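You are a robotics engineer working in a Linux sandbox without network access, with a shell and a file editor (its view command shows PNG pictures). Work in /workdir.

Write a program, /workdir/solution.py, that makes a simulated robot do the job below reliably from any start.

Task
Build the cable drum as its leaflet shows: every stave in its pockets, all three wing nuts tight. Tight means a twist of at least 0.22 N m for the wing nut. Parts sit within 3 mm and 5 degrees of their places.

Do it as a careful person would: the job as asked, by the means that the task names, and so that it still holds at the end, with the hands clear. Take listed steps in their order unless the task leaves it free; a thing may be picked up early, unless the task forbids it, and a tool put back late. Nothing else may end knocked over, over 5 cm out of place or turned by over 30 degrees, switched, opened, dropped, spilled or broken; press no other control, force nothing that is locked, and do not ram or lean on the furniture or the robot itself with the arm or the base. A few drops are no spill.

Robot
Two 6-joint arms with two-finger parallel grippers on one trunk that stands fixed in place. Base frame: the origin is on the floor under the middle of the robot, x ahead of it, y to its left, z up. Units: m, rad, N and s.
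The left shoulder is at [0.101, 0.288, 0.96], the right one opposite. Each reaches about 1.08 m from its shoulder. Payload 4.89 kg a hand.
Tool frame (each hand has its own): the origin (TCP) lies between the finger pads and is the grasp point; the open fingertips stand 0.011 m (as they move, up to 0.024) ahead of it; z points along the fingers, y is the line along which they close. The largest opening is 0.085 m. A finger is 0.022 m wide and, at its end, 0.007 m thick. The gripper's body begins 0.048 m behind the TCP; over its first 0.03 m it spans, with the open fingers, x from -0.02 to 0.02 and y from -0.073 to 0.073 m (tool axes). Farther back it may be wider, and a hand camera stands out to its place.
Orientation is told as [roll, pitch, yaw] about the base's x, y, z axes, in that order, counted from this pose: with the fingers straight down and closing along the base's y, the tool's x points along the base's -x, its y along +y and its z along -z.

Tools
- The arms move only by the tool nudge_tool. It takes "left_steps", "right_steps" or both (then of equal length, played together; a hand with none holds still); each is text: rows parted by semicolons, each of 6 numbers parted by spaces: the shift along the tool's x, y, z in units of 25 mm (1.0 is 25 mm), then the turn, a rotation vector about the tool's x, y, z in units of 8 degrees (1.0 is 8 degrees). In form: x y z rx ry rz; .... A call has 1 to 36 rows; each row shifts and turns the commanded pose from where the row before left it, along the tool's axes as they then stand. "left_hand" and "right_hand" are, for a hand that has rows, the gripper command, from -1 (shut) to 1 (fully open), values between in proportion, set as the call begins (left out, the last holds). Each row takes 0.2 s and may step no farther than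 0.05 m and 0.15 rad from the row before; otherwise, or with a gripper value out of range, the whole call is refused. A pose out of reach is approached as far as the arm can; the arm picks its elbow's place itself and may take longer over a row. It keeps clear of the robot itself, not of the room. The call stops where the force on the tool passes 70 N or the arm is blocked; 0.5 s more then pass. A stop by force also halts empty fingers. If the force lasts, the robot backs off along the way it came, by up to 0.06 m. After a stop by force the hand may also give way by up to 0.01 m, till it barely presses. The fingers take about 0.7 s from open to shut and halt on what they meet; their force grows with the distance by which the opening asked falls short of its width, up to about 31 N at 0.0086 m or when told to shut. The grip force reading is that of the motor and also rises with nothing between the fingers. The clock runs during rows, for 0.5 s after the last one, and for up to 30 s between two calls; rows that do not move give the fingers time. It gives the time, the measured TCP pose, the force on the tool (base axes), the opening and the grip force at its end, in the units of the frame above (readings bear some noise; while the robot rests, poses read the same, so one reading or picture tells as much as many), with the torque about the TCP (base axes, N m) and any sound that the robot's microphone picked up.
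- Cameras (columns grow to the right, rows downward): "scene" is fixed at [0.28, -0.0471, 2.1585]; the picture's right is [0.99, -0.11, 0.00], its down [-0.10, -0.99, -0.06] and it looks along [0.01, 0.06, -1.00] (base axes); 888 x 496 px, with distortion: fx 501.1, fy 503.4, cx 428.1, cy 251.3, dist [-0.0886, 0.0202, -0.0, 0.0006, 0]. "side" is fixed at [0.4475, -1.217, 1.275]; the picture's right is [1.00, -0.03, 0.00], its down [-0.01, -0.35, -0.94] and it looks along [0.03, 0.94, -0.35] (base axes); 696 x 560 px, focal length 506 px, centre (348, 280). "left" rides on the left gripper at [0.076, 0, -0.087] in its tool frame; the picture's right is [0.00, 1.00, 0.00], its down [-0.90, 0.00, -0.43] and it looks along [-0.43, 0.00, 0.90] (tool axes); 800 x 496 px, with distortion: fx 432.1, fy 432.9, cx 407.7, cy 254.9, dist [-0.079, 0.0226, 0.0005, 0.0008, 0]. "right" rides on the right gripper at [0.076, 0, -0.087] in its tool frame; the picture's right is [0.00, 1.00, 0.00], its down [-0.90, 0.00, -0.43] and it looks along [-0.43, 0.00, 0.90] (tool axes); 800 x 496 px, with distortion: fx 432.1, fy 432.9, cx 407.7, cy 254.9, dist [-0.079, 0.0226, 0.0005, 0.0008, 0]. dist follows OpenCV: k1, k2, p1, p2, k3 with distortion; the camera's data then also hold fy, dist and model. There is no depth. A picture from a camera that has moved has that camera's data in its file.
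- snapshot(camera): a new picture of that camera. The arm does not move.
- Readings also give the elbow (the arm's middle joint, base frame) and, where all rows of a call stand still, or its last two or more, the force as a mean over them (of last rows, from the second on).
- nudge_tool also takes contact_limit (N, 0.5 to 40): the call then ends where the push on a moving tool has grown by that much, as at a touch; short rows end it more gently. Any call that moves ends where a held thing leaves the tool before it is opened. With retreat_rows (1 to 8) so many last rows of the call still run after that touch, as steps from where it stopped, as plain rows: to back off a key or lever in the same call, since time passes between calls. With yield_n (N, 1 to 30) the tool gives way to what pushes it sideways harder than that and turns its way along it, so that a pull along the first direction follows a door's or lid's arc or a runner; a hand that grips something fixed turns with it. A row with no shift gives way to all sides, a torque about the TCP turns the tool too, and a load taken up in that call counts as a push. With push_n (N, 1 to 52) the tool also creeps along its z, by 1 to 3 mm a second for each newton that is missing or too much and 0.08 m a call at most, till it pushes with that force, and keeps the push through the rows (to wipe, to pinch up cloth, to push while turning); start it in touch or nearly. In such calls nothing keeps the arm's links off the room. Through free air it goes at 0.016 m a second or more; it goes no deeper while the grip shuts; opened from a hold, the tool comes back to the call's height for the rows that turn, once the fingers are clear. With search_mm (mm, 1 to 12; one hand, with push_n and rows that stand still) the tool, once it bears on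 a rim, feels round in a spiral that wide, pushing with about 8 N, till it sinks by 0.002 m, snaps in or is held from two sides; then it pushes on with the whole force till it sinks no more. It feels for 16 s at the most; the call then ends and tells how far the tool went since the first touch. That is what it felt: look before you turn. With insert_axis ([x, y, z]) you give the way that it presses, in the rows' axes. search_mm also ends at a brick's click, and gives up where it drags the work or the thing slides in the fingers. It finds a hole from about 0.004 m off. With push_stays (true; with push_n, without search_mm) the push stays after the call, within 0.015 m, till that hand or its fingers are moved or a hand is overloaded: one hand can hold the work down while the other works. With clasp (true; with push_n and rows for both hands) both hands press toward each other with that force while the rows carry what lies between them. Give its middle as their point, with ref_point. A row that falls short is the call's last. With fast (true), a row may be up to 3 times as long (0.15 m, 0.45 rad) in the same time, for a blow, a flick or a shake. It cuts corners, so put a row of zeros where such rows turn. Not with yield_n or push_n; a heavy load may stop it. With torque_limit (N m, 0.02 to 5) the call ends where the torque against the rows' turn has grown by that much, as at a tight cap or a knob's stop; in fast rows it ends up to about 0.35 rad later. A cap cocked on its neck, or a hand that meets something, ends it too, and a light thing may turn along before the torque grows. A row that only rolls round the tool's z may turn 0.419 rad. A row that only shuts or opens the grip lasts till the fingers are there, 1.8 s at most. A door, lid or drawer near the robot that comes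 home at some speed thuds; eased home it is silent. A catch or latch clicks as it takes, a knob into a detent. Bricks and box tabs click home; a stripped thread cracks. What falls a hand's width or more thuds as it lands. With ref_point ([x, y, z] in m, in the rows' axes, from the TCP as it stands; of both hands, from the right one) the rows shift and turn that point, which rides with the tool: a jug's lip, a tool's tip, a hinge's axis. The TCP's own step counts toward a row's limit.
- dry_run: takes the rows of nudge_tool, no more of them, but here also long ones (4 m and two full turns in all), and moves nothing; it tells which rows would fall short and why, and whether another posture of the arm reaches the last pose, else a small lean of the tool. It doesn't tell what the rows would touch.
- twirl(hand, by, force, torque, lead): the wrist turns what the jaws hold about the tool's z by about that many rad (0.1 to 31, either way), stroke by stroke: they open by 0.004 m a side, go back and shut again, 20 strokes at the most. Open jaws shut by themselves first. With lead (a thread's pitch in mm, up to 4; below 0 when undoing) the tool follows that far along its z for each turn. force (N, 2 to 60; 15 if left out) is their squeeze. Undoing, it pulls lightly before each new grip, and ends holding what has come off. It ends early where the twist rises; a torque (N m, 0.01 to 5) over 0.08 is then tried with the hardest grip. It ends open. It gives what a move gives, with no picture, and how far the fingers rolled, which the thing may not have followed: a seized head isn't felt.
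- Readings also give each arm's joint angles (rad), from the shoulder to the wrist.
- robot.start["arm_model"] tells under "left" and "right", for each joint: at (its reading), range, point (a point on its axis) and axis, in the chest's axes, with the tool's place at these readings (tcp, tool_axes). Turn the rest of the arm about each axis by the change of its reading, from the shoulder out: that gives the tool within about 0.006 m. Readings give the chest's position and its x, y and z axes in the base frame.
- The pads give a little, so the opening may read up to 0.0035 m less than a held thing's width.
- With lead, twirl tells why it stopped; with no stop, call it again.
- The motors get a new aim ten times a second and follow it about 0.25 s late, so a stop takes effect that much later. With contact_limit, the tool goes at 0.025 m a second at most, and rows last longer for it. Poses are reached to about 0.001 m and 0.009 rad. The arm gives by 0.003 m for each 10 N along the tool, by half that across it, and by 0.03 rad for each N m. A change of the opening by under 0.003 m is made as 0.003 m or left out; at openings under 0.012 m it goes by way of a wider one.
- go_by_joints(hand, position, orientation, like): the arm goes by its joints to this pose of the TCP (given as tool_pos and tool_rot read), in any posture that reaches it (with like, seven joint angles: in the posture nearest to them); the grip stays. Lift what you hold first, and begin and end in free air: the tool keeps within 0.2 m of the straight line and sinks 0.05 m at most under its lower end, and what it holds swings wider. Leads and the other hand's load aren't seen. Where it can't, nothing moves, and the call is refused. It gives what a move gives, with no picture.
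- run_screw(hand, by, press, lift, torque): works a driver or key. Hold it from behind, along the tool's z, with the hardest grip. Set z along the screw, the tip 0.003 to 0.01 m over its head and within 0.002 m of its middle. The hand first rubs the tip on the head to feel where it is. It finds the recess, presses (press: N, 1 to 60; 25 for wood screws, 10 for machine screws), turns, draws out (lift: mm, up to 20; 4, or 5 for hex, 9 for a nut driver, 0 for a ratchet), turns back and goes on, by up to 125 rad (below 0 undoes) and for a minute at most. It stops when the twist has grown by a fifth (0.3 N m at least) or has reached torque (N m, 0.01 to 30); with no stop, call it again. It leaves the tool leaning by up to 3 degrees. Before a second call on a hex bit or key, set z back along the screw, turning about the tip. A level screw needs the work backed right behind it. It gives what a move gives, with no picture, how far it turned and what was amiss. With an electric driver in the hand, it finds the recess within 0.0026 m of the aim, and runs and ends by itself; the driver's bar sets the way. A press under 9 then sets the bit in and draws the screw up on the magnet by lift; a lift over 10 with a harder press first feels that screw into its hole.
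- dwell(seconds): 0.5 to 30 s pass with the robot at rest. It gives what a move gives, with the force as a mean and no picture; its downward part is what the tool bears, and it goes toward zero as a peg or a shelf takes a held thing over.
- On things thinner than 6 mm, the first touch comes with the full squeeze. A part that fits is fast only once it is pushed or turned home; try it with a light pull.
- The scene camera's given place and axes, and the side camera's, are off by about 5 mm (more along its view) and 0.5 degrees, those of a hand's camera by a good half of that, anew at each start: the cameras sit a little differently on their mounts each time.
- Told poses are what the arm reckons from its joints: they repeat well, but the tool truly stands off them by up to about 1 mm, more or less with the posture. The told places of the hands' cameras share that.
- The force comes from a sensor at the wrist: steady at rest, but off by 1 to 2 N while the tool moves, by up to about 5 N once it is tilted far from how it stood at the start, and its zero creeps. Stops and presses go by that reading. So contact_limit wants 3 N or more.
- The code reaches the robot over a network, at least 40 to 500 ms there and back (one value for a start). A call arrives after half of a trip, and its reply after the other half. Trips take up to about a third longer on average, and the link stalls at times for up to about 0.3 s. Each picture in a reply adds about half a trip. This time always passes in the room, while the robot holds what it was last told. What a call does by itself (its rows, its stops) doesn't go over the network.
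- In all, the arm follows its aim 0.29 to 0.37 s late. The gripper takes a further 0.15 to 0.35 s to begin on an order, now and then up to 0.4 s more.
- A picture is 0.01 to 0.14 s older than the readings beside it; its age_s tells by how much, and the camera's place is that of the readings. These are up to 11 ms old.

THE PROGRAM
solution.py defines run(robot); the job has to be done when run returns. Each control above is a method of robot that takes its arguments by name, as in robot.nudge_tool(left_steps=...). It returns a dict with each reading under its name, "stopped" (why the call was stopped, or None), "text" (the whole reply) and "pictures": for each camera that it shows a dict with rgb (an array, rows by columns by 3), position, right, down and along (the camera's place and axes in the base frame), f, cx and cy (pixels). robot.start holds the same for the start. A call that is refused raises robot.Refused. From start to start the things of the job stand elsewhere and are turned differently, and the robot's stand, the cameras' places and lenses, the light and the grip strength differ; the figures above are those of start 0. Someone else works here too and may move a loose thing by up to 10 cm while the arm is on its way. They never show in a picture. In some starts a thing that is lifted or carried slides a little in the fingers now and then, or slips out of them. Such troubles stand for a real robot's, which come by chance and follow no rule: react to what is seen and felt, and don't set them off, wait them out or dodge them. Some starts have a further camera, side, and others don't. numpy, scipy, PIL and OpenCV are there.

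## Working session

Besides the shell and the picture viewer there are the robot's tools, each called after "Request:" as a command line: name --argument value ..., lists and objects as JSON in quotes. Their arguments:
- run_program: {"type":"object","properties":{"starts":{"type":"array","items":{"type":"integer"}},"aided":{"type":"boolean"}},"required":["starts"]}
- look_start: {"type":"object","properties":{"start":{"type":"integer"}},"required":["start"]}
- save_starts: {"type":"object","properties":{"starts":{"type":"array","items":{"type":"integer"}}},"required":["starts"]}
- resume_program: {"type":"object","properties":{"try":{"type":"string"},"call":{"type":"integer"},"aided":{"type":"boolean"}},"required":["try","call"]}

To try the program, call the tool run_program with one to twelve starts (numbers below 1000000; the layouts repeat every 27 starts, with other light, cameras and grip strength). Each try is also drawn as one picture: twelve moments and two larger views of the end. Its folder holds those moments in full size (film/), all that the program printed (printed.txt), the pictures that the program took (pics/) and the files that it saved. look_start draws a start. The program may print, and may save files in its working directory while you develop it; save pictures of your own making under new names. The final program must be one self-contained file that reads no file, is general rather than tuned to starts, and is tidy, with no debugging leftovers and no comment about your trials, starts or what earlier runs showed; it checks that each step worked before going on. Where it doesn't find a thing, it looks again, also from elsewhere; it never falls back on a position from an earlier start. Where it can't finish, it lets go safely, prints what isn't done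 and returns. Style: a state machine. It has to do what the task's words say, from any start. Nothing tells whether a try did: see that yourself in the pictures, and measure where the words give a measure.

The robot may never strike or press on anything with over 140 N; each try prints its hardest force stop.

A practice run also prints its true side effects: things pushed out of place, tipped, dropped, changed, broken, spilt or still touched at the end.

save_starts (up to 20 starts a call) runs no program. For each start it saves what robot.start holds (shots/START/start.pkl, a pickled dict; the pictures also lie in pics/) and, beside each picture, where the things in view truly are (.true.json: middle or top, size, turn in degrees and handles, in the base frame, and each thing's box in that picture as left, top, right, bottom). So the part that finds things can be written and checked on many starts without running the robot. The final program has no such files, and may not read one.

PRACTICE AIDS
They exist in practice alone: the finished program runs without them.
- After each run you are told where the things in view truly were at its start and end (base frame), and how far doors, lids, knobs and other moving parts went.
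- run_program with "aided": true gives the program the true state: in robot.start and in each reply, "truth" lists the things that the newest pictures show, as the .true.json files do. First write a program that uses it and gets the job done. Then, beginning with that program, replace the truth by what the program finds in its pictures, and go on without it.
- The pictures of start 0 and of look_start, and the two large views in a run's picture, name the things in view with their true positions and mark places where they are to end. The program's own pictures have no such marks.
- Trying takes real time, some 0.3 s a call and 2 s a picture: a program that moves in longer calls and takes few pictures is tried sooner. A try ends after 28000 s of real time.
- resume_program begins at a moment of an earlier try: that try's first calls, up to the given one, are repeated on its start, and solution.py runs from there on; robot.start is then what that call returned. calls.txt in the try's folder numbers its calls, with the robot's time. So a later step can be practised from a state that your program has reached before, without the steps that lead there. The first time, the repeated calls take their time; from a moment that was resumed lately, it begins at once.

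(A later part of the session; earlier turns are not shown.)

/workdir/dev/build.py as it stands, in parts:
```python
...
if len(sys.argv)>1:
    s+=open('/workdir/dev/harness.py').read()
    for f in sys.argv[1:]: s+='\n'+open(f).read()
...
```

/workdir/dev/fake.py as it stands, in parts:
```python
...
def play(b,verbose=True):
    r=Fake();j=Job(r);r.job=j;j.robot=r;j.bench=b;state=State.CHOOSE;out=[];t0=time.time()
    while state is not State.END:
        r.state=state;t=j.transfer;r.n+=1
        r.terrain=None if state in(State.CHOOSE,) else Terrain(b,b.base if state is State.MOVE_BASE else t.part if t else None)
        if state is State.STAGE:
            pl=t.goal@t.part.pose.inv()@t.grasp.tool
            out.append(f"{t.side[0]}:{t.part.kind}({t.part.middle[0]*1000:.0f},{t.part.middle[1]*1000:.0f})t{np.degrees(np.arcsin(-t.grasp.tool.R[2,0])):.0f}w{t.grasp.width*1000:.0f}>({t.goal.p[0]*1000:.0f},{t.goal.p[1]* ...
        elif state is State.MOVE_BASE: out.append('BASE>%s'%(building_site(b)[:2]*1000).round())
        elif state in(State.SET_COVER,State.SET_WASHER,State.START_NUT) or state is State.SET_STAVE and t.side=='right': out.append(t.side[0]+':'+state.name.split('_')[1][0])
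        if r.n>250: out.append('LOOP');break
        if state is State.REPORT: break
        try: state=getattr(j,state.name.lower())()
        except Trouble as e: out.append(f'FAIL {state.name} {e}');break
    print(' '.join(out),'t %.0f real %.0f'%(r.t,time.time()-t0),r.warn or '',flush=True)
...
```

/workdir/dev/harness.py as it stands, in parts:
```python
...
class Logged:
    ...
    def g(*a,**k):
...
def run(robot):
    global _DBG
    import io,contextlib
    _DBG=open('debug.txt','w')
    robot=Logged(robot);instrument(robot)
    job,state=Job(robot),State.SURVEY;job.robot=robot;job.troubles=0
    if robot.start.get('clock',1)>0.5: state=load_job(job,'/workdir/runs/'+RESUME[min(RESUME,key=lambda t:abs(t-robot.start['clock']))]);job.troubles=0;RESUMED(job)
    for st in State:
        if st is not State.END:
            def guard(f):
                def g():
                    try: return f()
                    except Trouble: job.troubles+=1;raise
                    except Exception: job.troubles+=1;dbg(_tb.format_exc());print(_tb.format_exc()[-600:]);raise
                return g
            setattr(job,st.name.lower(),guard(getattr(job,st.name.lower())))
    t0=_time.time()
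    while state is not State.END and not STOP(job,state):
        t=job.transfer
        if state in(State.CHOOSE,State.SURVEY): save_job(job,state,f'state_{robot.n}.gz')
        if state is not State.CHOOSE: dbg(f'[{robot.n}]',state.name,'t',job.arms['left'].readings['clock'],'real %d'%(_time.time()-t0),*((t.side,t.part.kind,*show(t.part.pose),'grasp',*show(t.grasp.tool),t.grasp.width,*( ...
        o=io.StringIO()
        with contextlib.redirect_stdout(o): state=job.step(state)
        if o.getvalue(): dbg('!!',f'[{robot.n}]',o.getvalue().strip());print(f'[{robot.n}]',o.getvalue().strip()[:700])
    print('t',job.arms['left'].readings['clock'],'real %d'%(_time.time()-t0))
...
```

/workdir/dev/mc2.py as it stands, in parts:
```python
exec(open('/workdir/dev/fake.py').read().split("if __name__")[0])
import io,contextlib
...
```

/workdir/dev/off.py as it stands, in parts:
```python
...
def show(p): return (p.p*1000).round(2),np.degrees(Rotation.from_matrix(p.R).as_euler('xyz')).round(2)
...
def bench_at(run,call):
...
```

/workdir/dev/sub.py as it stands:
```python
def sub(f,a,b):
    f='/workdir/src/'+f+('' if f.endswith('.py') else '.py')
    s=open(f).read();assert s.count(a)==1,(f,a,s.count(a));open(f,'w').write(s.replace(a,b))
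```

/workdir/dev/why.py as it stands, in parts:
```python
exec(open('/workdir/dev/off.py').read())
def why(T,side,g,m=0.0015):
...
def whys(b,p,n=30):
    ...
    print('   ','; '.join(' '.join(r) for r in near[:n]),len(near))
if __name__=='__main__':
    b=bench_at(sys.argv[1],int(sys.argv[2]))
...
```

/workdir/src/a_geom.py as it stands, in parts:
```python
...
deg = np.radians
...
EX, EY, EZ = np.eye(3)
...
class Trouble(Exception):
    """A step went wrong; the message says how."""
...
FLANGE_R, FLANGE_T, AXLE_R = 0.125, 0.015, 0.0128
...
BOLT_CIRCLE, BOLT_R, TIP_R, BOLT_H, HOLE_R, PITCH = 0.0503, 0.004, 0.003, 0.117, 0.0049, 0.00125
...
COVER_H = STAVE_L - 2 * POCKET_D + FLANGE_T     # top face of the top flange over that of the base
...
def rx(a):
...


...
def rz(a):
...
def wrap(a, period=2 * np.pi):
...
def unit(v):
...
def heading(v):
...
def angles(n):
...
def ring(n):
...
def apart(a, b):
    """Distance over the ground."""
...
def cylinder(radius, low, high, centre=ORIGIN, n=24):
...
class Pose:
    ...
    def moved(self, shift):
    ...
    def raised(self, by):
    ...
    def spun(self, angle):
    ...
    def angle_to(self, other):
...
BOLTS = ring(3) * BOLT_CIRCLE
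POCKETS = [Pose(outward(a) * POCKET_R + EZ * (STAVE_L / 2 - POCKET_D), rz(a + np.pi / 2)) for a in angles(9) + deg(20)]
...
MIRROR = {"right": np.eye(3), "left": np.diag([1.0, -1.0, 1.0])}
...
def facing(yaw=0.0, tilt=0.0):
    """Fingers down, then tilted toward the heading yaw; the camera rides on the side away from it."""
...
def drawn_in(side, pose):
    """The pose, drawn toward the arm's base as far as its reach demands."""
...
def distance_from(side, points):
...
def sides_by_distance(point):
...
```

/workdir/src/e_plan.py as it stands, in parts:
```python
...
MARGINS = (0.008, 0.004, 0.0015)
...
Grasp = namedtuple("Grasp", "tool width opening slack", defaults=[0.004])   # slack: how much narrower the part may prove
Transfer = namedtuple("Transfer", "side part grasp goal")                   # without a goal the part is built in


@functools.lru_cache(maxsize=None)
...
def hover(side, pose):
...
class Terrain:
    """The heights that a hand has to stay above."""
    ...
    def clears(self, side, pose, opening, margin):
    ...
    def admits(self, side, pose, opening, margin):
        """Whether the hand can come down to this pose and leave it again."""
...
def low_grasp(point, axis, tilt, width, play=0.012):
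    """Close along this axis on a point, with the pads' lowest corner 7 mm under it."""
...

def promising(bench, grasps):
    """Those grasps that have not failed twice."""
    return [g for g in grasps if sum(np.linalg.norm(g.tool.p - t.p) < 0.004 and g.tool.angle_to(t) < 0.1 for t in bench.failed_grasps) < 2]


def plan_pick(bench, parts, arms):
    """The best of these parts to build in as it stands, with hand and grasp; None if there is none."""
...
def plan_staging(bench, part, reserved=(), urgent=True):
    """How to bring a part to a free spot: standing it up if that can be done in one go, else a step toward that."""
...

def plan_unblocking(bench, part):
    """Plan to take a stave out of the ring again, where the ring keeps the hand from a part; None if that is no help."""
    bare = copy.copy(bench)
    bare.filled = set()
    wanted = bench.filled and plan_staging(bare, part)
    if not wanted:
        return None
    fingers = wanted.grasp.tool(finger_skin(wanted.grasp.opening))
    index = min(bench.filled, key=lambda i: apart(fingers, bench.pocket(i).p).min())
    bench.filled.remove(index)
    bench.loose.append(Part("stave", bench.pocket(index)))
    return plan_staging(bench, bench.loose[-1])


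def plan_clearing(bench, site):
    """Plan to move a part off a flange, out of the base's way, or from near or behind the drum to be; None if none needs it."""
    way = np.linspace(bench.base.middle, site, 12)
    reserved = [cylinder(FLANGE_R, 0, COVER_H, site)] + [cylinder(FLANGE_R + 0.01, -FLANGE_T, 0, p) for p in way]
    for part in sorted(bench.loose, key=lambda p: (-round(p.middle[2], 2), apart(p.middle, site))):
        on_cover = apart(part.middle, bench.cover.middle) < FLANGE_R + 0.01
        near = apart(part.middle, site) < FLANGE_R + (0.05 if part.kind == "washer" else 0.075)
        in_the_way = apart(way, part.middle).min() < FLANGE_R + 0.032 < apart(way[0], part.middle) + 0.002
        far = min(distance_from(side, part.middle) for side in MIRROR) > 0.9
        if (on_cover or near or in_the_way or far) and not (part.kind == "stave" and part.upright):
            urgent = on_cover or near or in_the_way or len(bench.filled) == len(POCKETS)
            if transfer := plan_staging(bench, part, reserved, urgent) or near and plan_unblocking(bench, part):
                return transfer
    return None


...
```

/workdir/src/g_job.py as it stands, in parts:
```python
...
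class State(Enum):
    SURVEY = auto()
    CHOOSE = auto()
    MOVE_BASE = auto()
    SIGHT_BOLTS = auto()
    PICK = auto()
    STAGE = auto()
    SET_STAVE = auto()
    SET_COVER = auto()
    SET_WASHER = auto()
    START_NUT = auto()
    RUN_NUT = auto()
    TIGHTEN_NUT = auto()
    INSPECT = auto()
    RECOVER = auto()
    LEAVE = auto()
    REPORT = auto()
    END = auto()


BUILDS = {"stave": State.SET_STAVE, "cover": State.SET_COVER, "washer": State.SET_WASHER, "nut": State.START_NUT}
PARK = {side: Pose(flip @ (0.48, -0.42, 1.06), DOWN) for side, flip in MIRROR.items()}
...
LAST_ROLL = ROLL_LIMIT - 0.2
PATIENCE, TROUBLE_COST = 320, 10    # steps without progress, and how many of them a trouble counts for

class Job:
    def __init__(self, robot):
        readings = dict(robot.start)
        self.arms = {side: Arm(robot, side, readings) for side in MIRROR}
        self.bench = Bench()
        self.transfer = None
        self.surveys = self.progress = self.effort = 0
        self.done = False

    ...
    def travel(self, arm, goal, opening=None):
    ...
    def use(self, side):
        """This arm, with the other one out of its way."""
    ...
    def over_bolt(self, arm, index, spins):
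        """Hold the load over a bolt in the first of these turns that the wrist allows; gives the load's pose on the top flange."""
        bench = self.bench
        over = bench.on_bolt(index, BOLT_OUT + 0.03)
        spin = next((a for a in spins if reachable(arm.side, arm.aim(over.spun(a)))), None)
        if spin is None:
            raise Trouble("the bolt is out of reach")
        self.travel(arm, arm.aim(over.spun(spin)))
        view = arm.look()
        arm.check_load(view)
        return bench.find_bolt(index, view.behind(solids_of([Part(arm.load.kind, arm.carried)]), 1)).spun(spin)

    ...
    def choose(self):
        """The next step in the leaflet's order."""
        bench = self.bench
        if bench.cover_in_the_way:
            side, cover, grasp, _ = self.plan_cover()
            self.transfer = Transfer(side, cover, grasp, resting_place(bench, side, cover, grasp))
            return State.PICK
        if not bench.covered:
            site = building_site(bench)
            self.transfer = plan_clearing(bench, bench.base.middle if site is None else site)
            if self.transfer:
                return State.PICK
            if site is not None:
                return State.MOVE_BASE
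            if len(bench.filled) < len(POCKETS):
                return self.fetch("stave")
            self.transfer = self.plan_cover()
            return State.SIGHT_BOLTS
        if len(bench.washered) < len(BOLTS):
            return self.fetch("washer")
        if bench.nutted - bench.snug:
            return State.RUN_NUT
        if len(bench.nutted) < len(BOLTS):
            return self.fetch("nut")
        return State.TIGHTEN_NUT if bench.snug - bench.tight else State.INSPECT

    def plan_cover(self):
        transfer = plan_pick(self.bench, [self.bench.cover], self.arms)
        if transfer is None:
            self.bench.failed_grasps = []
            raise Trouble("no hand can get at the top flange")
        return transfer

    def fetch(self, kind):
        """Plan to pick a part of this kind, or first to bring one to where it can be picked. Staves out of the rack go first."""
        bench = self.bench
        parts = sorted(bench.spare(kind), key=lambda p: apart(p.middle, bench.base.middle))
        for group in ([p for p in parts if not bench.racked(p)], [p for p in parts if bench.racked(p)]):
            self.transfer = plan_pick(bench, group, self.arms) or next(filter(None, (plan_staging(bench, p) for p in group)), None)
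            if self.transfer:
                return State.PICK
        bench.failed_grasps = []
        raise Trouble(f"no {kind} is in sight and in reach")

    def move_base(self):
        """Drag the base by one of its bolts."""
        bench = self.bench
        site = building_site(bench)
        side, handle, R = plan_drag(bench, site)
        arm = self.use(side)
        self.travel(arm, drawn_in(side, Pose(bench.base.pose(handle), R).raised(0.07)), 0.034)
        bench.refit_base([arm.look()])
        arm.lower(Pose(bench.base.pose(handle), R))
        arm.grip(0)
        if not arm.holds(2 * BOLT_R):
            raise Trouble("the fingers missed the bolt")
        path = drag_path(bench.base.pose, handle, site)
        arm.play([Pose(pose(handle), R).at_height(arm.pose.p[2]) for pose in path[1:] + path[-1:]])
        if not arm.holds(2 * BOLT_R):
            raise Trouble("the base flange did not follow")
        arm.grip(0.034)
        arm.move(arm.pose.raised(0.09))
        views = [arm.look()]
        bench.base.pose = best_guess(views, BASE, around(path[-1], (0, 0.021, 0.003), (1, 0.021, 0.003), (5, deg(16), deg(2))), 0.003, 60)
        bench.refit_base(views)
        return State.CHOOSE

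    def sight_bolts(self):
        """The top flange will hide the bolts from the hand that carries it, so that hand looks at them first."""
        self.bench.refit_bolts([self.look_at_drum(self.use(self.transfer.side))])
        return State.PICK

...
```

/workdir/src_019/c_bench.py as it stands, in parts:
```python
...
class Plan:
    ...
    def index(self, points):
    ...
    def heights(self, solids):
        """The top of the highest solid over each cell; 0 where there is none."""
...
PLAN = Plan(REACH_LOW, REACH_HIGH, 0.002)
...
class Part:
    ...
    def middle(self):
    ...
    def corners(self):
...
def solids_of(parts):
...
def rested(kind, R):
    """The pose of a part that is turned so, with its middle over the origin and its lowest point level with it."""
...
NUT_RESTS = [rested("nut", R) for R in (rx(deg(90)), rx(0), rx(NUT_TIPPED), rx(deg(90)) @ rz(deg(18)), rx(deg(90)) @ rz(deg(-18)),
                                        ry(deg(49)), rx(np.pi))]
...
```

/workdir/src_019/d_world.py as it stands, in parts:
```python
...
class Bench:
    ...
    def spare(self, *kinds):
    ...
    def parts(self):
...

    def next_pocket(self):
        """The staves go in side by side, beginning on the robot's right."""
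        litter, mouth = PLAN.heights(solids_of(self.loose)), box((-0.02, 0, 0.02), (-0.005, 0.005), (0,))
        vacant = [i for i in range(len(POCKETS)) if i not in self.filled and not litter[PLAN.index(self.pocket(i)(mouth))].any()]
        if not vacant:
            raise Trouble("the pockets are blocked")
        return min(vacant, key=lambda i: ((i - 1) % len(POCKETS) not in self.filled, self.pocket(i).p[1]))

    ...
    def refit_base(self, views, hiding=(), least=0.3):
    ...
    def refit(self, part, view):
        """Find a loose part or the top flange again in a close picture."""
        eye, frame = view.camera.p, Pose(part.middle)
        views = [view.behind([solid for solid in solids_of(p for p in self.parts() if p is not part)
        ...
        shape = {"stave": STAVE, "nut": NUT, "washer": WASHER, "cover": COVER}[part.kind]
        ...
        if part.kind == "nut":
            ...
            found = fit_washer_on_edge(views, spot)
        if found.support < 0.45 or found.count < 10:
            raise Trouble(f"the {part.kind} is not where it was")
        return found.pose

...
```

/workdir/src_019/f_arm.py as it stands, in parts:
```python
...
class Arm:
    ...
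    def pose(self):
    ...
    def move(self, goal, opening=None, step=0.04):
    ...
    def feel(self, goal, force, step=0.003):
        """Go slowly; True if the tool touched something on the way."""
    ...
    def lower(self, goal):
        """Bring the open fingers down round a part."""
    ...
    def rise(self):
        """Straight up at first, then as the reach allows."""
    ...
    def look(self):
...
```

View /workdir/v/a.png

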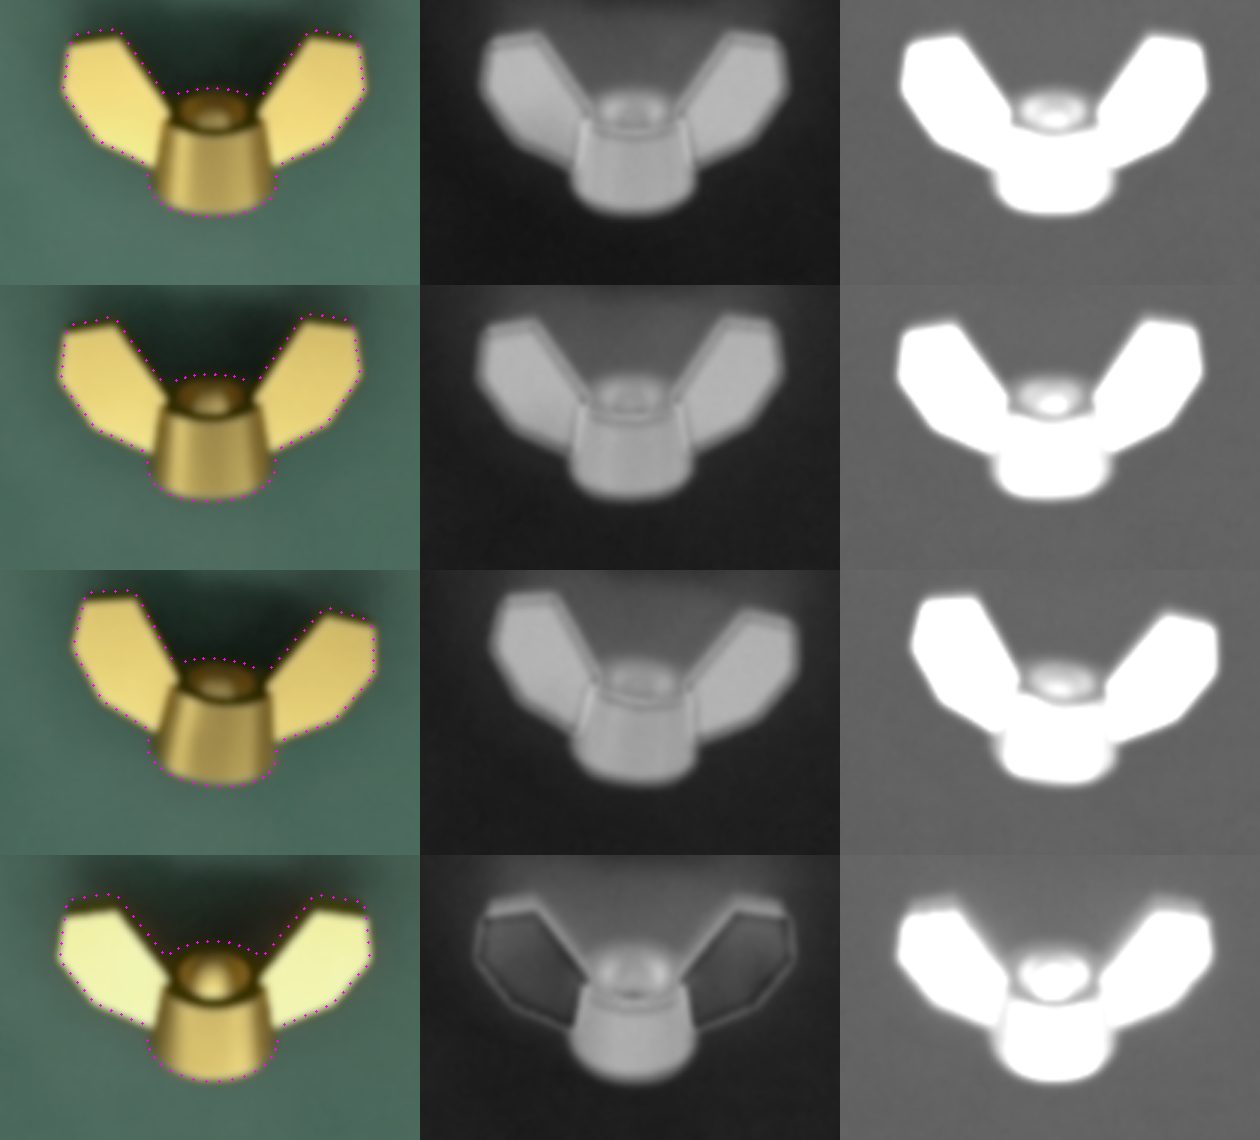

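```bash
cd /workdir; cat > /tmp/e2.py <<'E'
exec(open('/workdir/dev/sub.py').read())
sub('d_world','''        if found.support < 0.45 or found.count < 10:
            raise Trouble(f"the {part.kind} is not where it was")''','''        if found.support < (0.35 if part.kind == "nut" else 0.45) or found.count < 10:
            raise Trouble(f"the {part.kind} is not where it was")''')
sub('d_world','''    def next_pocket(self):''','''    def with_drum_at(self, pose):
        """The bench as it would be with the drum there."""
        other = copy.copy(self)
        other.base = Part("base", pose)
        other.cover = Part("cover", pose.raised(COVER_H)) if self.covered else self.cover
        return other

    def next_pocket(self):''')
s=open('/workdir/src/e_plan.py').read()
a=s.index('def plan_clearing');s=s[:a]+'''def drum_room(bench, site):
    """The solids that the drum fills at this site and on its way there."""
    return [cylinder(FLANGE_R, 0, COVER_H, site)] + [cylinder(FLANGE_R + 0.01, -FLANGE_T, 0, p) for p in np.linspace(bench.base.middle, site, 12)]


def plan_clearing(bench, site):
    """Plan to move a part off a flange, out of the base's way, or from near or behind the drum to be; None if none needs it."""
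    way = np.linspace(bench.base.middle, site, 12)
    for part in sorted(bench.loose, key=lambda p: (-round(p.middle[2], 2), apart(p.middle, site))):
        on_cover = apart(part.middle, bench.cover.middle) < FLANGE_R + 0.01
        near = apart(part.middle, site) < FLANGE_R + (0.05 if part.kind == "washer" else 0.075)
        in_the_way = apart(way, part.middle).min() < FLANGE_R + 0.032 < apart(way[0], part.middle) + 0.002
        far = min(distance_from(side, part.middle) for side in MIRROR) > 0.9
        if (on_cover or near or in_the_way or far) and not (part.kind == "stave" and part.upright):
            urgent = on_cover or near or in_the_way or len(bench.filled) == len(POCKETS)
            if transfer := plan_staging(bench, part, drum_room(bench, site), urgent) or near and plan_unblocking(bench, part):
                return transfer
    return None


def free_room(bench, parts=()):
    """A map of the distance to the nearest thing that the drum must not touch."""
    things = [bench.rack, *parts] + [bench.cover] * (not bench.covered)
    return PLAN.room(np.maximum(bench.clutter, PLAN.heights(solids_of(things))) == 0)


def building_site(bench):
    """Where to drag the base so that both hands reach all round it; None if it stands well."""
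    shortfall = np.max([*(distance_from(side, PLAN.xy) - 0.82 for side in MIRROR),
                        FLANGE_R - 0.006 - PLAN.room(bench.table), FLANGE_R + 0.006 - free_room(bench)], axis=0)
    if shortfall[PLAN.index(bench.base.middle)] <= max(0, shortfall.min() + 0.006) + (0.02 if bench.filled else 0):
        return None
    cost = np.maximum(shortfall, -0.012) + 0.02 * apart(PLAN.xy, bench.base.middle) - 0.05 * PLAN.room(bench.table)
    return np.array([*PLAN.xy[np.unravel_index(cost.argmin(), PLAN.shape)], bench.base.middle[2]])


def drag_path(base, handle, site):
    """The base's poses as it is dragged by a point of a bolt: it slides along and turns after the bolt."""
    count = int(np.ceil(apart(base.p, site) / 0.014))
    step, poses = (site - base.p) / count, [base]
    for _ in range(count):
        poses.append(poses[-1].moved(step).spun(np.cross(poses[-1].R @ handle, step)[2] / 0.088 ** 2))
    return poses


def plan_drag(bench, site):
    """How to drag the base to the site by a bolt that has no nut; None if no hand can."""
    base, options = bench.base.pose, []
    height = BOLT_H + (0.017 if bench.covered else 0.007 if bench.filled else -0.02)
    handles = [bolt + EZ * height for index, bolt in enumerate(BOLTS) if index not in bench.nutted]
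    for handle in sorted(handles, key=lambda h: apart(base(h), site))[:2]:
        ends = [bench, bench.with_drum_at(drag_path(base, handle, site)[-1])]
        options.append((handle, [(Terrain(end, end.base), end.base.pose(handle)) for end in ends]))
    yaws = sorted(angles(12), key=lambda a: abs(np.cos(a - heading(site - base.p))) + abs(wrap(a)) / 4)
    for tilt, (handle, ends) in itertools.product(deg([0, 15, 30]), options):
        for side, yaw in itertools.product(sides_by_distance(base(handle)), yaws):
            if all(terrain.admits(side, Pose(point, facing(yaw, -tilt)), 0.03, MARGINS[1]) for terrain, point in ends):
                return Drag(side, handle, facing(yaw, -tilt), site)
    return None


def plan_room(bench, parts, attempt):
    """Plan to drag the drum aside, to get at one of these parts or at an unseen one at its foot; None if it is hemmed in."""
    home = bench.base.middle
    room = np.minimum(free_room(bench, [p for p in bench.loose if apart(p.middle, home) > FLANGE_R]), PLAN.room(bench.table) + 0.03)
    sites = [home + way * by for by in (0.06, 0.1, 0.14) for way in ring(16)]
    sites = [site for site in sites if room[PLAN.index(site)] > FLANGE_R + 0.008
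             and room[PLAN.index(np.linspace(home, site, 10))].min() > min(FLANGE_R + 0.004, room[PLAN.index(home)] - 0.003)]
    sites.sort(key=lambda site: -apart(site, (parts + [bench.rack])[0].middle))

    def helps(site):
        aside = bench.with_drum_at(Pose(site, bench.base.pose.R))
        return any(plan_staging(aside, part, drum_room(aside, home)) for part in parts)

    sites = sites[attempt:] + sites[:attempt]
    return next(filter(None, (plan_drag(bench, site) for site in itertools.chain(filter(helps, sites), sites))), None)
'''
open('/workdir/src/e_plan.py','w').write(s)
sub('e_plan','''Transfer = namedtuple("Transfer", "side part grasp goal")                   # without a goal the part is built in
''','''Transfer = namedtuple("Transfer", "side part grasp goal")                   # without a goal the part is built in
Drag = namedtuple("Drag", "side handle turn site")                          # handle: a point of the base; turn: the tool's
''')
sub('e_plan','''    wanted = bench.filled and plan_staging(bare, part)''','''    wanted = bench.filled and not bench.covered and plan_staging(bare, part)''')
sub('g_job','''        if not bench.covered:
            site = building_site(bench)
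            self.transfer = plan_clearing(bench, bench.base.middle if site is None else site)
            if self.transfer:
                return State.PICK
            if site is not None:
                return State.MOVE_BASE
            if len(bench.filled) < len(POCKETS):
                return self.fetch("stave")
            self.transfer = self.plan_cover()
            return State.SIGHT_BOLTS
''','''        site = building_site(bench) if len(bench.nutted) < len(BOLTS) else None
        if site is not None or not bench.covered:
            self.transfer = plan_clearing(bench, bench.base.middle if site is None else site)
            if self.transfer:
                return State.PICK
        if site is not None:
            self.drag = plan_drag(bench, site)
            if self.drag:
                return State.MOVE_BASE
        if len(bench.filled) < len(POCKETS):
            return self.fetch("stave")
        if not bench.covered:
            self.transfer = self.plan_cover()
            return State.SIGHT_BOLTS
''')
sub('g_job','''        bench.failed_grasps = []
        raise Trouble(f"no {kind} is in sight and in reach")
''','''        self.drag, bench.failed_grasps = plan_room(bench, parts, self.searches), []
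        self.searches += 1
        self.effort += SEARCH_COST
        if self.drag is None:
            raise Trouble(f"no {kind} is in sight and in reach")
        print(f"No {kind} is in sight and in reach; the drum is drawn aside.")
        return State.MOVE_BASE
''')
sub('g_job','''        bench = self.bench
        site = building_site(bench)
        side, handle, R = plan_drag(bench, site)
        arm = self.use(side)
        self.travel(arm, drawn_in(side, Pose(bench.base.pose(handle), R).raised(0.07)), 0.034)
        bench.refit_base([arm.look()])
''','''        bench, (side, handle, R, site) = self.bench, self.drag
        arm = self.use(side)
        self.travel(arm, drawn_in(side, Pose(bench.base.pose(handle), R).raised(0.07)), 0.034)
        if not bench.filled:
            bench.refit_base([arm.look()])
''')
sub('g_job','''        arm.move(arm.pose.raised(0.09))
        views = [arm.look()]
''','''        arm.move(drawn_in(side, arm.pose.raised(0.09)))
        if bench.filled:
            bench.base.pose = path[-1]
            return State.SURVEY
        views = [arm.look()]
''')
sub('g_job','''        self.transfer = None
        self.surveys = self.progress = self.effort = 0''','''        self.transfer = self.drag = None
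        self.surveys = self.searches = self.progress = self.effort = 0''')
sub('g_job','''PATIENCE, TROUBLE_COST = 320, 10    # steps without progress, and how many of them a trouble counts for''',
'''PATIENCE, TROUBLE_COST, SEARCH_COST = 400, 10, 70       # steps without progress; what a trouble and a search count for''')
E
python3 /tmp/e2.py; python3 dev/build.py dev/cfg.py; cat > /tmp/w.py <<'E'
exec(open('/workdir/dev/why.py').read().split("if __name__")[0])
for r,c in (('021_start111',491),('021_start113',409),('021_start113',427),('021_start104',347)):
    b=bench_at(r,c);parts=b.spare('nut' if r[-1]!='4' else 'washer');t0=time.time()
    for k in range(2):
        d=plan_room(b,parts,k);print(r,[show(p.pose) for p in parts],d and (d.side,d.handle,d.site),round(time.time()-t0,1))
    a=b.with_drum_at(Pose(d.site,b.base.pose.R));s=building_site(a);t=s is not None and plan_clearing(a,s)
    print('   back to',s,t and (t.side,show(t.grasp.tool),t.grasp.width,show(t.goal)),s is not None and plan_drag(a,s))
E
python3 /tmp/w.py
```

```text
2210 lines
021_start111 [] ('right', array([-0.0252, -0.0436,  0.134 ]), array([ 0.6914, -0.134 ,  0.7544])) 0.1
021_start111 [] ('right', array([-0.0252, -0.0436,  0.134 ]), array([ 0.745 , -0.1446,  0.7544])) 0.2
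   back to [ 0.738  -0.018   0.7544] None Drag(side='right', handle=array([-0.0252, -0.0436,  0.134 ]), turn=array([[-1.,  0.,  0.],
       [ 0.,  1.,  0.],
       [ 0.,  0., -1.]]), site=array([ 0.738 , -0.018 ,  0.7544]))
021_start113 [(array([781.79, 117.75, 750.92]), array([ 119.  ,    0.  , -177.18]))] ('right', array([-0.0252, -0.0436,  0.134 ]), array([ 0.6939, -0.1352,  0.7537])) 7.8
021_start113 [(array([781.79, 117.75, 750.92]), array([ 119.  ,    0.  , -177.18]))] ('right', array([-0.0252, -0.0436,  0.134 ]), array([ 0.7475, -0.1458,  0.7537])) 15.3
   back to [ 0.748  -0.002   0.7537] None Drag(side='right', handle=array([-0.0252, -0.0436,  0.134 ]), turn=array([[-1.,  0.,  0.],
       [ 0.,  1.,  0.],
       [ 0.,  0., -1.]]), site=array([ 0.748 , -0.002 ,  0.7537]))
021_start113 [(array([780.31, 117.61, 747.32]), array([  90.  ,    0.  , -177.72]))] ('right', array([-0.0252, -0.0436,  0.134 ]), array([ 0.693 , -0.1353,  0.7537])) 1.1
021_start113 [(array([780.31, 117.61, 747.32]), array([  90.  ,    0.  , -177.72]))] ('right', array([-0.0252, -0.0436,  0.134 ]), array([ 0.7466, -0.1459,  0.7537])) 1.8
   back to [ 0.748  -0.002   0.7537] ('left', (array([762.96, 136.03, 765.26]), array([180.  ,   0.  , -55.71])), 0.0096, (array([742.02, 252.3 , 747.32]), array([  90. ,    0. , -157.5]))) Drag(side='right', handle=array([-0.0252, -0.0436,  0.134 ]), turn=array([[-1.,  0.,  0.],
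       [ 0.,  1.,  0.],
       [ 0.,  0., -1.]]), site=array([ 0.748 , -0.002 ,  0.7537]))
021_start104 [(array([977.91, -69.37, 753.72]), array([90.  ,  0.  , 54.28]))] ('left', array([-0.0251,  0.0436,  0.134 ]), array([0.698 , 0.0224, 0.7547])) 0.5
021_start104 [(array([977.91, -69.37, 753.72]), array([90.  ,  0.  , 54.28]))] ('right', array([-0.0252, -0.0436,  0.134 ]), array([ 0.6935, -0.0006,  0.7547])) 0.9
   back to None False False
```

```bash
cd /workdir; cat > /tmp/w.py <<'E'
exec(open('/workdir/dev/why.py').read().split("if __name__")[0])
b=bench_at('021_start113',409);p=b.spare('nut')[0];a=b.with_drum_at(Pose((0.7475,-0.1458,b.base.middle[2]),b.base.pose.R))
whys(a,p,70);print(show(b.rack.pose),(p.corners.min(0)*1000).round(),(p.corners.max(0)*1000).round())
E
python3 /tmp/w.py
cat > dev/mc3.py <<'E'
exec(open('/workdir/dev/off.py').read())
def case(seed):
    rng=np.random.default_rng(seed)
    b=bench_at(*[('021_start113',409),('021_start111',491)][seed%2]);b.loose=[];b.clutter=b.clutter*((PLAN.xy[...,1]<-0.2)|b.fixtures)
    kind='nut' if rng.random()<0.65 else 'washer'
    free=PLAN.room((PLAN.heights(solids_of(b.parts()))==0)&(b.clutter==0)&b.table)
    k=rng.choice(7,p=[.4,.12,.22,.08,.08,.05,.05]) if kind=='nut' else int(rng.random()<0.2)
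    rest=NUT_RESTS[k] if kind=='nut' else rested('washer',rx(deg(90)*k))
    while True:
        part=Part(kind,Pose((rng.uniform(0.62,1.0),rng.uniform(-0.3,0.42),b.z),rz(rng.uniform(0,6.3)))@rest)
        gap=free[PLAN.index(part.corners)].min()
        if 0.001<gap<0.02 and PLAN.room(b.table)[PLAN.index(part.middle)]>0.035: break
    b.loose=[part];return b,part,k,gap
if __name__=='__main__':
  class A: roll=0
  for seed in range(int(sys.argv[1]),int(sys.argv[2])):
    b,part,k,gap=case(seed);t0=time.time();home=b.base.middle
    if plan_pick(b,[part],{'left':A,'right':A}) or plan_staging(b,part): r='ok'
    elif 'plan_push' in globals() and plan_push(b,part): r='push'
    else:
        d=plan_room(b,[part],0);a=d and b.with_drum_at(Pose(d.site,b.base.pose.R))
        r='nodrag' if not d else 'room' if plan_staging(a,part,drum_room(a,home)) else 'room+push' if 'plan_push' in globals() and plan_push(a,part) else 'BAD'
    print(seed,r,part.kind,k,(part.middle[:2]*1000).round(),'yaw %.0f gap %.0f r %.0f %.0fs'%(np.degrees(part.pose.yaw),gap*1000,apart(part.middle,home)*1000,time.time()-t0),flush=True)
E
(OMP_NUM_THREADS=1 timeout 560 python3 dev/mc3.py 0 60 > /tmp/a0.txt 2>&1 & OMP_NUM_THREADS=1 timeout 560 python3 dev/mc3.py 60 120 > /tmp/a1.txt 2>&1; wait); cat /tmp/a0.txt /tmp/a1.txt | awk '{print $2}' | sort | uniq -c; cat /tmp/a0.txt /tmp/a1.txt | grep -v " ok \| room "
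```

```text
    w38 t-0@93 r fing18@[812, 143]; w38 t-0@93 l fing18@[812, 143]; w38 t-0@-87 r fing18@[806, 133]; w38 t-0@-87 l fing18@[806, 133]; w38 t15@93 r fing17@[813, 130]; w38 t15@93 l fing17@[813, 130]; w38 t15@-87 l fing18@[806, 140]; w38 t30@93 r fing17@[811, 130]; w38 t30@93 l fing17@[811, 130]; w38 t30@-87 l fing18@[806, 137]; w38 t-30@93 l fing18@[813, 137]; w38 t-30@-87 r fing17@[808, 130]; w38 t-30@-87 l fing17@[808, 130]; w38 t-40@93 l fing19@[813, 135]; w38 t-40@-87 r fing17@[813, 131]; w38 t-40@-87 l fing17@[813, 131]; w38 t-50@93 l fing19@[813, 133]; w38 t-50@-87 r fing19@[806, 131]; w38 t-50@-87 l fing19@[806, 131]; w38 t40@93 r fing17@[806, 130]; w38 t40@93 l fing17@[806, 130]; w38 t40@-87 l fing19@[806, 135]; w38 t-15@93 l fing18@[813, 140]; w38 t-15@-87 r fing17@[806, 130]; w38 t-15@-87 l fing17@[806, 130]; w38 t-60@93 l fing19@[813, 130]; w38 t-60@-87 r fing19@[806, 134]; w38 t-60@-87 l fing19@[806, 134]; w38 t-0@93 r fing19@[810, 143]; w38 t-0@93 l fing19@[810, 143]; w38 t-0@-87 r fing19@[804, 133]; w38 t-0@-87 l fing19@[804, 133]; w38 t-8@93 r S820; w38 t-8@93 l fing19@[810, 141]; w38 t-8@-87 r fing18@[806, 130]; w38 t-8@-87 l fing18@[806, 130]; w38 t8@93 r fing18@[808, 130]; w38 t8@93 l fing18@[808, 130]; w38 t8@-87 r S820; w38 t8@-87 l fing19@[803, 141]; w38 t-15@93 l fing19@[810, 140]; w38 t-15@-87 r fing18@[804, 130]; w38 t-15@-87 l fing18@[804, 130]; w38 t15@93 r fing18@[811, 130]; w38 t15@93 l fing18@[811, 130]; w38 t15@-87 l fing19@[803, 139]; w38 t-0@93 r fing19@[810, 137]; w38 t-0@93 l fing19@[810, 137]; w38 t-0@-87 r fing19@[806, 129]; w38 t-0@-87 l fing19@[806, 129]; w38 t-8@93 r S816; w38 t-8@93 l fing19@[810, 135]; w38 t-8@-87 r fing17@[804, 130]; w38 t-8@-87 l fing17@[804, 130]; w38 t8@93 r fing17@[810, 131]; w38 t8@93 l fing17@[810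, 131]; w38 t8@-87 r S816; w38 t8@-87 l fing19@[803, 135]; w38 t-15@93 l fing19@[810, 134]; w38 t-15@-87 r fing16@[804, 129]; w38 t-15@-87 l fing16@[804, 129]; w38 t15@93 r fing16@[811, 130]; w38 t15@93 l fing16@[811, 130]; w38 t15@-87 l fing19@[804, 133]; w38 t-0@93 r fing19@[810, 149]; w38 t-0@93 l fing19@[810, 149]; w38 t-0@-87 r fing19@[804, 131]; w38 t-0@-87 l fing19@[804, 131]; w38 t-8@93 r S823; w38 t-8@93 l fing19@[810, 147] 82
(array([874.33, 235.17, 738.72]), array([ 0.  ,  0.  , 89.94])) [762. 114. 739.] [800. 138. 758.]
      2 BAD
     22 ok
      6 room
11 BAD nut 1 [ 849. -279.] yaw 53 gap 2 r 294 7s
71 BAD nut 2 [ 845. -272.] yaw -68 gap 6 r 286 7s
```

```bash
cd /workdir; pgrep -fa mc3; wc -l /tmp/a0.txt /tmp/a1.txt; tail -n 4 /tmp/a0.txt /tmp/a1.txt; grep -c plan_room src/*.py
```

```text
  12 /tmp/a0.txt
  18 /tmp/a1.txt
  30 total
==> /tmp/a0.txt <==
8 ok nut 6 [ 718. -167.] yaw 70 gap 19 r 164 0s
9 ok washer 0 [968. 319.] yaw -29 gap 8 r 393 0s
10 ok washer 0 [934. 372.] yaw 52 gap 18 r 422 0s
11 BAD nut 1 [ 849. -279.] yaw 53 gap 2 r 294 7s

==> /tmp/a1.txt <==
74 ok washer 0 [677. 127.] yaw 175 gap 11 r 150 0s
75 ok nut 0 [906. 367.] yaw -18 gap 12 r 405 1s
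76 ok washer 0 [672. 124.] yaw -93 gap 11 r 150 0s
77 ok washer 0 [976. 245.] yaw -78 gap 16 r 340 0s
src/a_geom.py:0
src/b_vision.py:0
src/c_bench.py:0
src/d_world.py:0
src/e_plan.py:1
src/f_arm.py:0
src/g_job.py:1
```

```bash
cd /workdir; cat > /tmp/e3.py <<'E'
exec(open('/workdir/dev/sub.py').read())
import re
sub('e_plan','''Drag = namedtuple("Drag", "side handle turn site")                          # handle: a point of the base; turn: the tool's
''','''Drag = namedtuple("Drag", "side handle turn site")                          # handle: a point of the base; turn: the tool's
Push = namedtuple("Push", "side start end")                                 # poses of the tool
''')
sub('e_plan','''def promising(bench, grasps):
    """Those grasps that have not failed twice."""
    return [g for g in grasps if sum(np.linalg.norm(g.tool.p - t.p) < 0.004 and g.tool.angle_to(t) < 0.1 for t in bench.failed_grasps) < 2]
''','''def promising(bench, grasps):
    """Those grasps that have not failed twice."""
    return [g for g in grasps if sum(np.linalg.norm(g.tool.p - t.p) < 0.004 and g.tool.angle_to(t) < 0.1 for t in bench.failed_grasps) < 2]
''')
sub('e_plan','''def plan_unblocking(bench, part):''','''def plan_push(bench, part):
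    """How to push a washer or a nut away from what it lies against, with the shut fingers; None if that gains nothing."""
    whole, bare, corners = Terrain(bench), Terrain(bench, part), part.corners
    floor = corners[:, 2].min()
    room = PLAN.room((np.abs(np.maximum(bare.things, bench.z) - floor) < 0.003) & bench.table)
    strokes, gap = [], room[PLAN.index(corners)].min()
    for way, length in itertools.product(ring(48), (0.03, 0.06, 0.09, 0.12)):
        gaps = room[PLAN.index(corners + np.linspace(0.006, length, 12)[:, None, None] * way)].min(1)
        if gaps.min() >= min(gap, 0.004) and gap + 0.006 < gaps[-1] and gap < 0.025:
            strokes.append((min(gaps[-1], 0.03) - 0.05 * length, way, length))
    for _, way, length in sorted(strokes, key=lambda s: -s[0]):
        behind = part.middle - way * (((part.middle - corners) @ way).max() + 0.017)
        for aside, tilt, sense in itertools.product((0, 0.007, -0.007), (0, 20, -20), (1, -1)):
            tips = np.array([*(behind + aside * np.cross(EZ, way))[:2], floor + 0.0095])
            for start, *_ in promising(bench, [low_grasp(tips, sense * way, deg(tilt), 0)]):
                stroke = [start.moved(way * by) for by in np.linspace(length + 0.008, 0, 9)]
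                for side in sides_by_distance(part.middle):
                    if (whole.admits(side, start, 0, MARGINS[2]) and bare.admits(side, stroke[0], 0, MARGINS[2])
                            and all(bare.clears(side, pose, 0, MARGINS[2]) for pose in stroke)):
                        return Push(side, start, stroke[0])
    return None


def plan_freeing(bench, part, reserved=(), urgent=True):
    """Plan to stage a part or, failing that, to push it to where it can be grasped."""
    return plan_staging(bench, part, reserved, urgent) or (plan_push(bench, part) if urgent and part.kind != "stave" else None)


def plan_unblocking(bench, part):''')
sub('e_plan','''            if transfer := plan_staging(bench, part, drum_room(bench, site), urgent) or near and plan_unblocking(bench, part):
                return transfer''','''            if plan := plan_freeing(bench, part, drum_room(bench, site), urgent) or near and plan_unblocking(bench, part):
                return plan''')
sub('e_plan','''    sites = [home + way * by for by in (0.06, 0.1, 0.14) for way in ring(16)]
    sites = [site for site in sites if room[PLAN.index(site)] > FLANGE_R + 0.008
             and room[PLAN.index(np.linspace(home, site, 10))].min() > min(FLANGE_R + 0.004, room[PLAN.index(home)] - 0.003)]
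    sites.sort(key=lambda site: -apart(site, (parts + [bench.rack])[0].middle))

    def helps(site):
        aside = bench.with_drum_at(Pose(site, bench.base.pose.R))
        return any(plan_staging(aside, part, drum_room(aside, home)) for part in parts)

    sites = sites[attempt:] + sites[:attempt]
    return next(filter(None, (plan_drag(bench, site) for site in itertools.chain(filter(helps, sites), sites))), None)
''','''
    def is_free(site):
        least = min(FLANGE_R + 0.004, room[PLAN.index(home)] - 0.003)
        return room[PLAN.index(site)] > FLANGE_R + 0.008 and room[PLAN.index(np.linspace(home, site, 10))].min() > least

    def helps(site):
        aside = bench.with_drum_at(Pose(site, bench.base.pose.R))
        return any(plan_freeing(aside, part, drum_room(aside, home)) for part in parts)

    sites = [site for way in ring(12) for site in itertools.islice(filter(is_free, home + np.outer((0.13, 0.1, 0.07), way)), 1)]
    sites.sort(key=lambda site: -apart(site, (parts + [bench.rack])[0].middle))
    sites = sites[attempt:] + sites[:attempt]
    return next(filter(None, (plan_drag(bench, site) for site in itertools.chain(filter(helps, sites[:5]), sites))), None)
''')
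f='/workdir/src/g_job.py';s=open(f).read()
s=s.replace('self.transfer = self.drag = None','self.plan = None').replace('self.transfer','self.plan').replace('self.drag','self.plan');open(f,'w').write(s)
sub('g_job','''    PICK = auto()
''','''    PUSH = auto()
    PICK = auto()
''')
sub('g_job','''BUILDS = {''','''BEGINS = {Transfer: State.PICK, Drag: State.MOVE_BASE, Push: State.PUSH}
BUILDS = {''')
sub('g_job','''            self.plan = plan_clearing(bench, bench.base.middle if site is None else site)
            if self.plan:
                return State.PICK
        if site is not None:
            self.plan = plan_drag(bench, site)
            if self.plan:
                return State.MOVE_BASE
''','''            self.plan = plan_clearing(bench, bench.base.middle if site is None else site) or site is not None and plan_drag(bench, site)
            if self.plan:
                return BEGINS[type(self.plan)]
''')
sub('g_job','''next(filter(None, (plan_staging(bench, p) for p in group)), None)
            if self.plan:
                return State.PICK
''','''next(filter(None, (plan_freeing(bench, p) for p in group)), None)
            if self.plan:
                return BEGINS[type(self.plan)]
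''')
sub('g_job','''    def sight_bolts(self):''','''    def push(self):
        """Slide a part along with the fingertips; a survey shows where it has come to lie."""
        side, start, end = self.plan
        arm = self.use(side)
        self.bench.failed_grasps.append(start)
        self.effort += TROUBLE_COST
        self.travel(arm, hover(side, start), 0)
        arm.lower(start)
        arm.feel(end, 8, 0.005)
        arm.move(arm.pose.moved(unit(start.p - end.p) * 0.008))
        arm.rise()
        return State.SURVEY

    def sight_bolts(self):''')
for f in ('harness','fake','x_drops','x_nuts'):
    f=f'/workdir/dev/{f}.py';s=open(f).read();open(f,'w').write(re.sub(r'(job|j|_JOB)\.transfer',r'\1.plan',s))
f='/workdir/dev/fake.py';s=open(f).read();open(f,'w').write(s.replace("t.part if t else None","getattr(t,'part',None)").replace("(building_site(b)[:2]*1000)","(t.site[:2]*1000)").replace("        if r.n>250","        if state is State.PUSH: out.append('FAIL push');break\n        if r.n>250"))
f='/workdir/dev/harness.py';s=open(f).read();open(f,'w').write(s.replace("if state is State.PICK else ()))","if state is State.PICK else (t.side,t.handle,t.site) if state is State.MOVE_BASE else (t.side,*show(t.start),*show(t.end)) if state is State.PUSH else ()))"))
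E
python3 /tmp/e3.py; python3 dev/build.py dev/cfg.py; cat > /tmp/w.py <<'E'
exec(open('/workdir/dev/why.py').read().split("if __name__")[0])
b=bench_at('021_start113',409);p=b.spare('nut')[0];a=b.with_drum_at(Pose((0.7475,-0.1458,b.base.middle[2]),b.base.pose.R))
for B in (b,a,bench_at('021_start113',44)):
    p=min(B.spare('nut'),key=lambda p:apart(p.middle,(0.78,0.12)))
    t0=time.time();d=plan_push(B,p);print(show(Pose(p.middle,p.pose.R)),d and (d.side,show(d.start),show(d.end)),time.time()-t0)
E
python3 /tmp/w.py
(OMP_NUM_THREADS=1 timeout 300 python3 dev/mc3.py 0 70 > /tmp/a0.txt 2>&1 & OMP_NUM_THREADS=1 timeout 300 python3 dev/mc3.py 70 140 > /tmp/a1.txt 2>&1; wait); cat /tmp/a0.txt /tmp/a1.txt | awk '{print $2}' | sort | uniq -c; cat /tmp/a0.txt /tmp/a1.txt | grep -v " ok \| room "
```

```text
2252 lines
(array([781.34, 126.92, 745.83]), array([ 119.  ,    0.  , -177.18])) None 0.7173089981079102
(array([781.34, 126.92, 745.83]), array([ 119.  ,    0.  , -177.18])) ('left', (array([808.83, 111.05, 765.89]), array([-180.,    0., -120.])), (array([775.92, 130.05, 765.89]), array([-180.,    0., -120.]))) 0.05913877487182617
(array([780.72, 119.39, 745.83]), array([ 119.  ,    0.  , -165.52])) ('left', (array([804.73, 100.42, 768.17]), array([180., -20.,  60.])), (array([771.83, 119.42, 768.17]), array([180., -20.,  60.]))) 0.06972932815551758
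      1 BAD
     92 ok
     20 push
     11 room
      2 room+push
11 push nut 1 [ 849. -279.] yaw 53 gap 2 r 294 1s
12 push nut 5 [961. 318.] yaw 1 gap 2 r 388 50s
19 push nut 5 [866.  91.] yaw 40 gap 16 r 154 0s
32 room+push nut 2 [834. 106.] yaw -49 gap 4 r 141 2s
33 push nut 2 [628.  79.] yaw 156 gap 2 r 144 1s
35 room+push nut 1 [841. 114.] yaw 37 gap 2 r 153 2s
52 push nut 2 [775. 251.] yaw 26 gap 8 r 258 0s
53 push nut 2 [780. 325.] yaw 151 gap 4 r 332 0s
63 push nut 6 [666. 111.] yaw 6 gap 4 r 140 1s
65 push nut 1 [846. -99.] yaw 16 gap 3 r 138 1s
69 push nut 2 [627.  87.] yaw -34 gap 4 r 150 0s
71 push nut 2 [ 845. -272.] yaw -68 gap 6 r 286 0s
78 push nut 5 [958. 363.] yaw 171 gap 20 r 425 61s
88 BAD nut 2 [871. -74.] yaw -140 gap 3 r 141 2s
90 push nut 2 [ 882. -103.] yaw -60 gap 20 r 165 0s
91 push nut 5 [ 906. -275.] yaw -139 gap 10 r 315 57s
92 push nut 0 [639.  97.] yaw 94 gap 4 r 149 1s
95 push nut 5 [ 771. -278.] yaw 30 gap 8 r 275 42s
102 push nut 2 [ 997. -125.] yaw 39 gap 20 r 277 0s
105 push nut 6 [853. -95.] yaw -159 gap 4 r 140 2s
114 push washer 1 [785. 207.] yaw -140 gap 6 r 216 1s
117 push washer 1 [962. 309.] yaw -120 gap 6 r 381 1s
120 push washer 1 [876. -82.] yaw 9 gap 11 r 149 1s
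```

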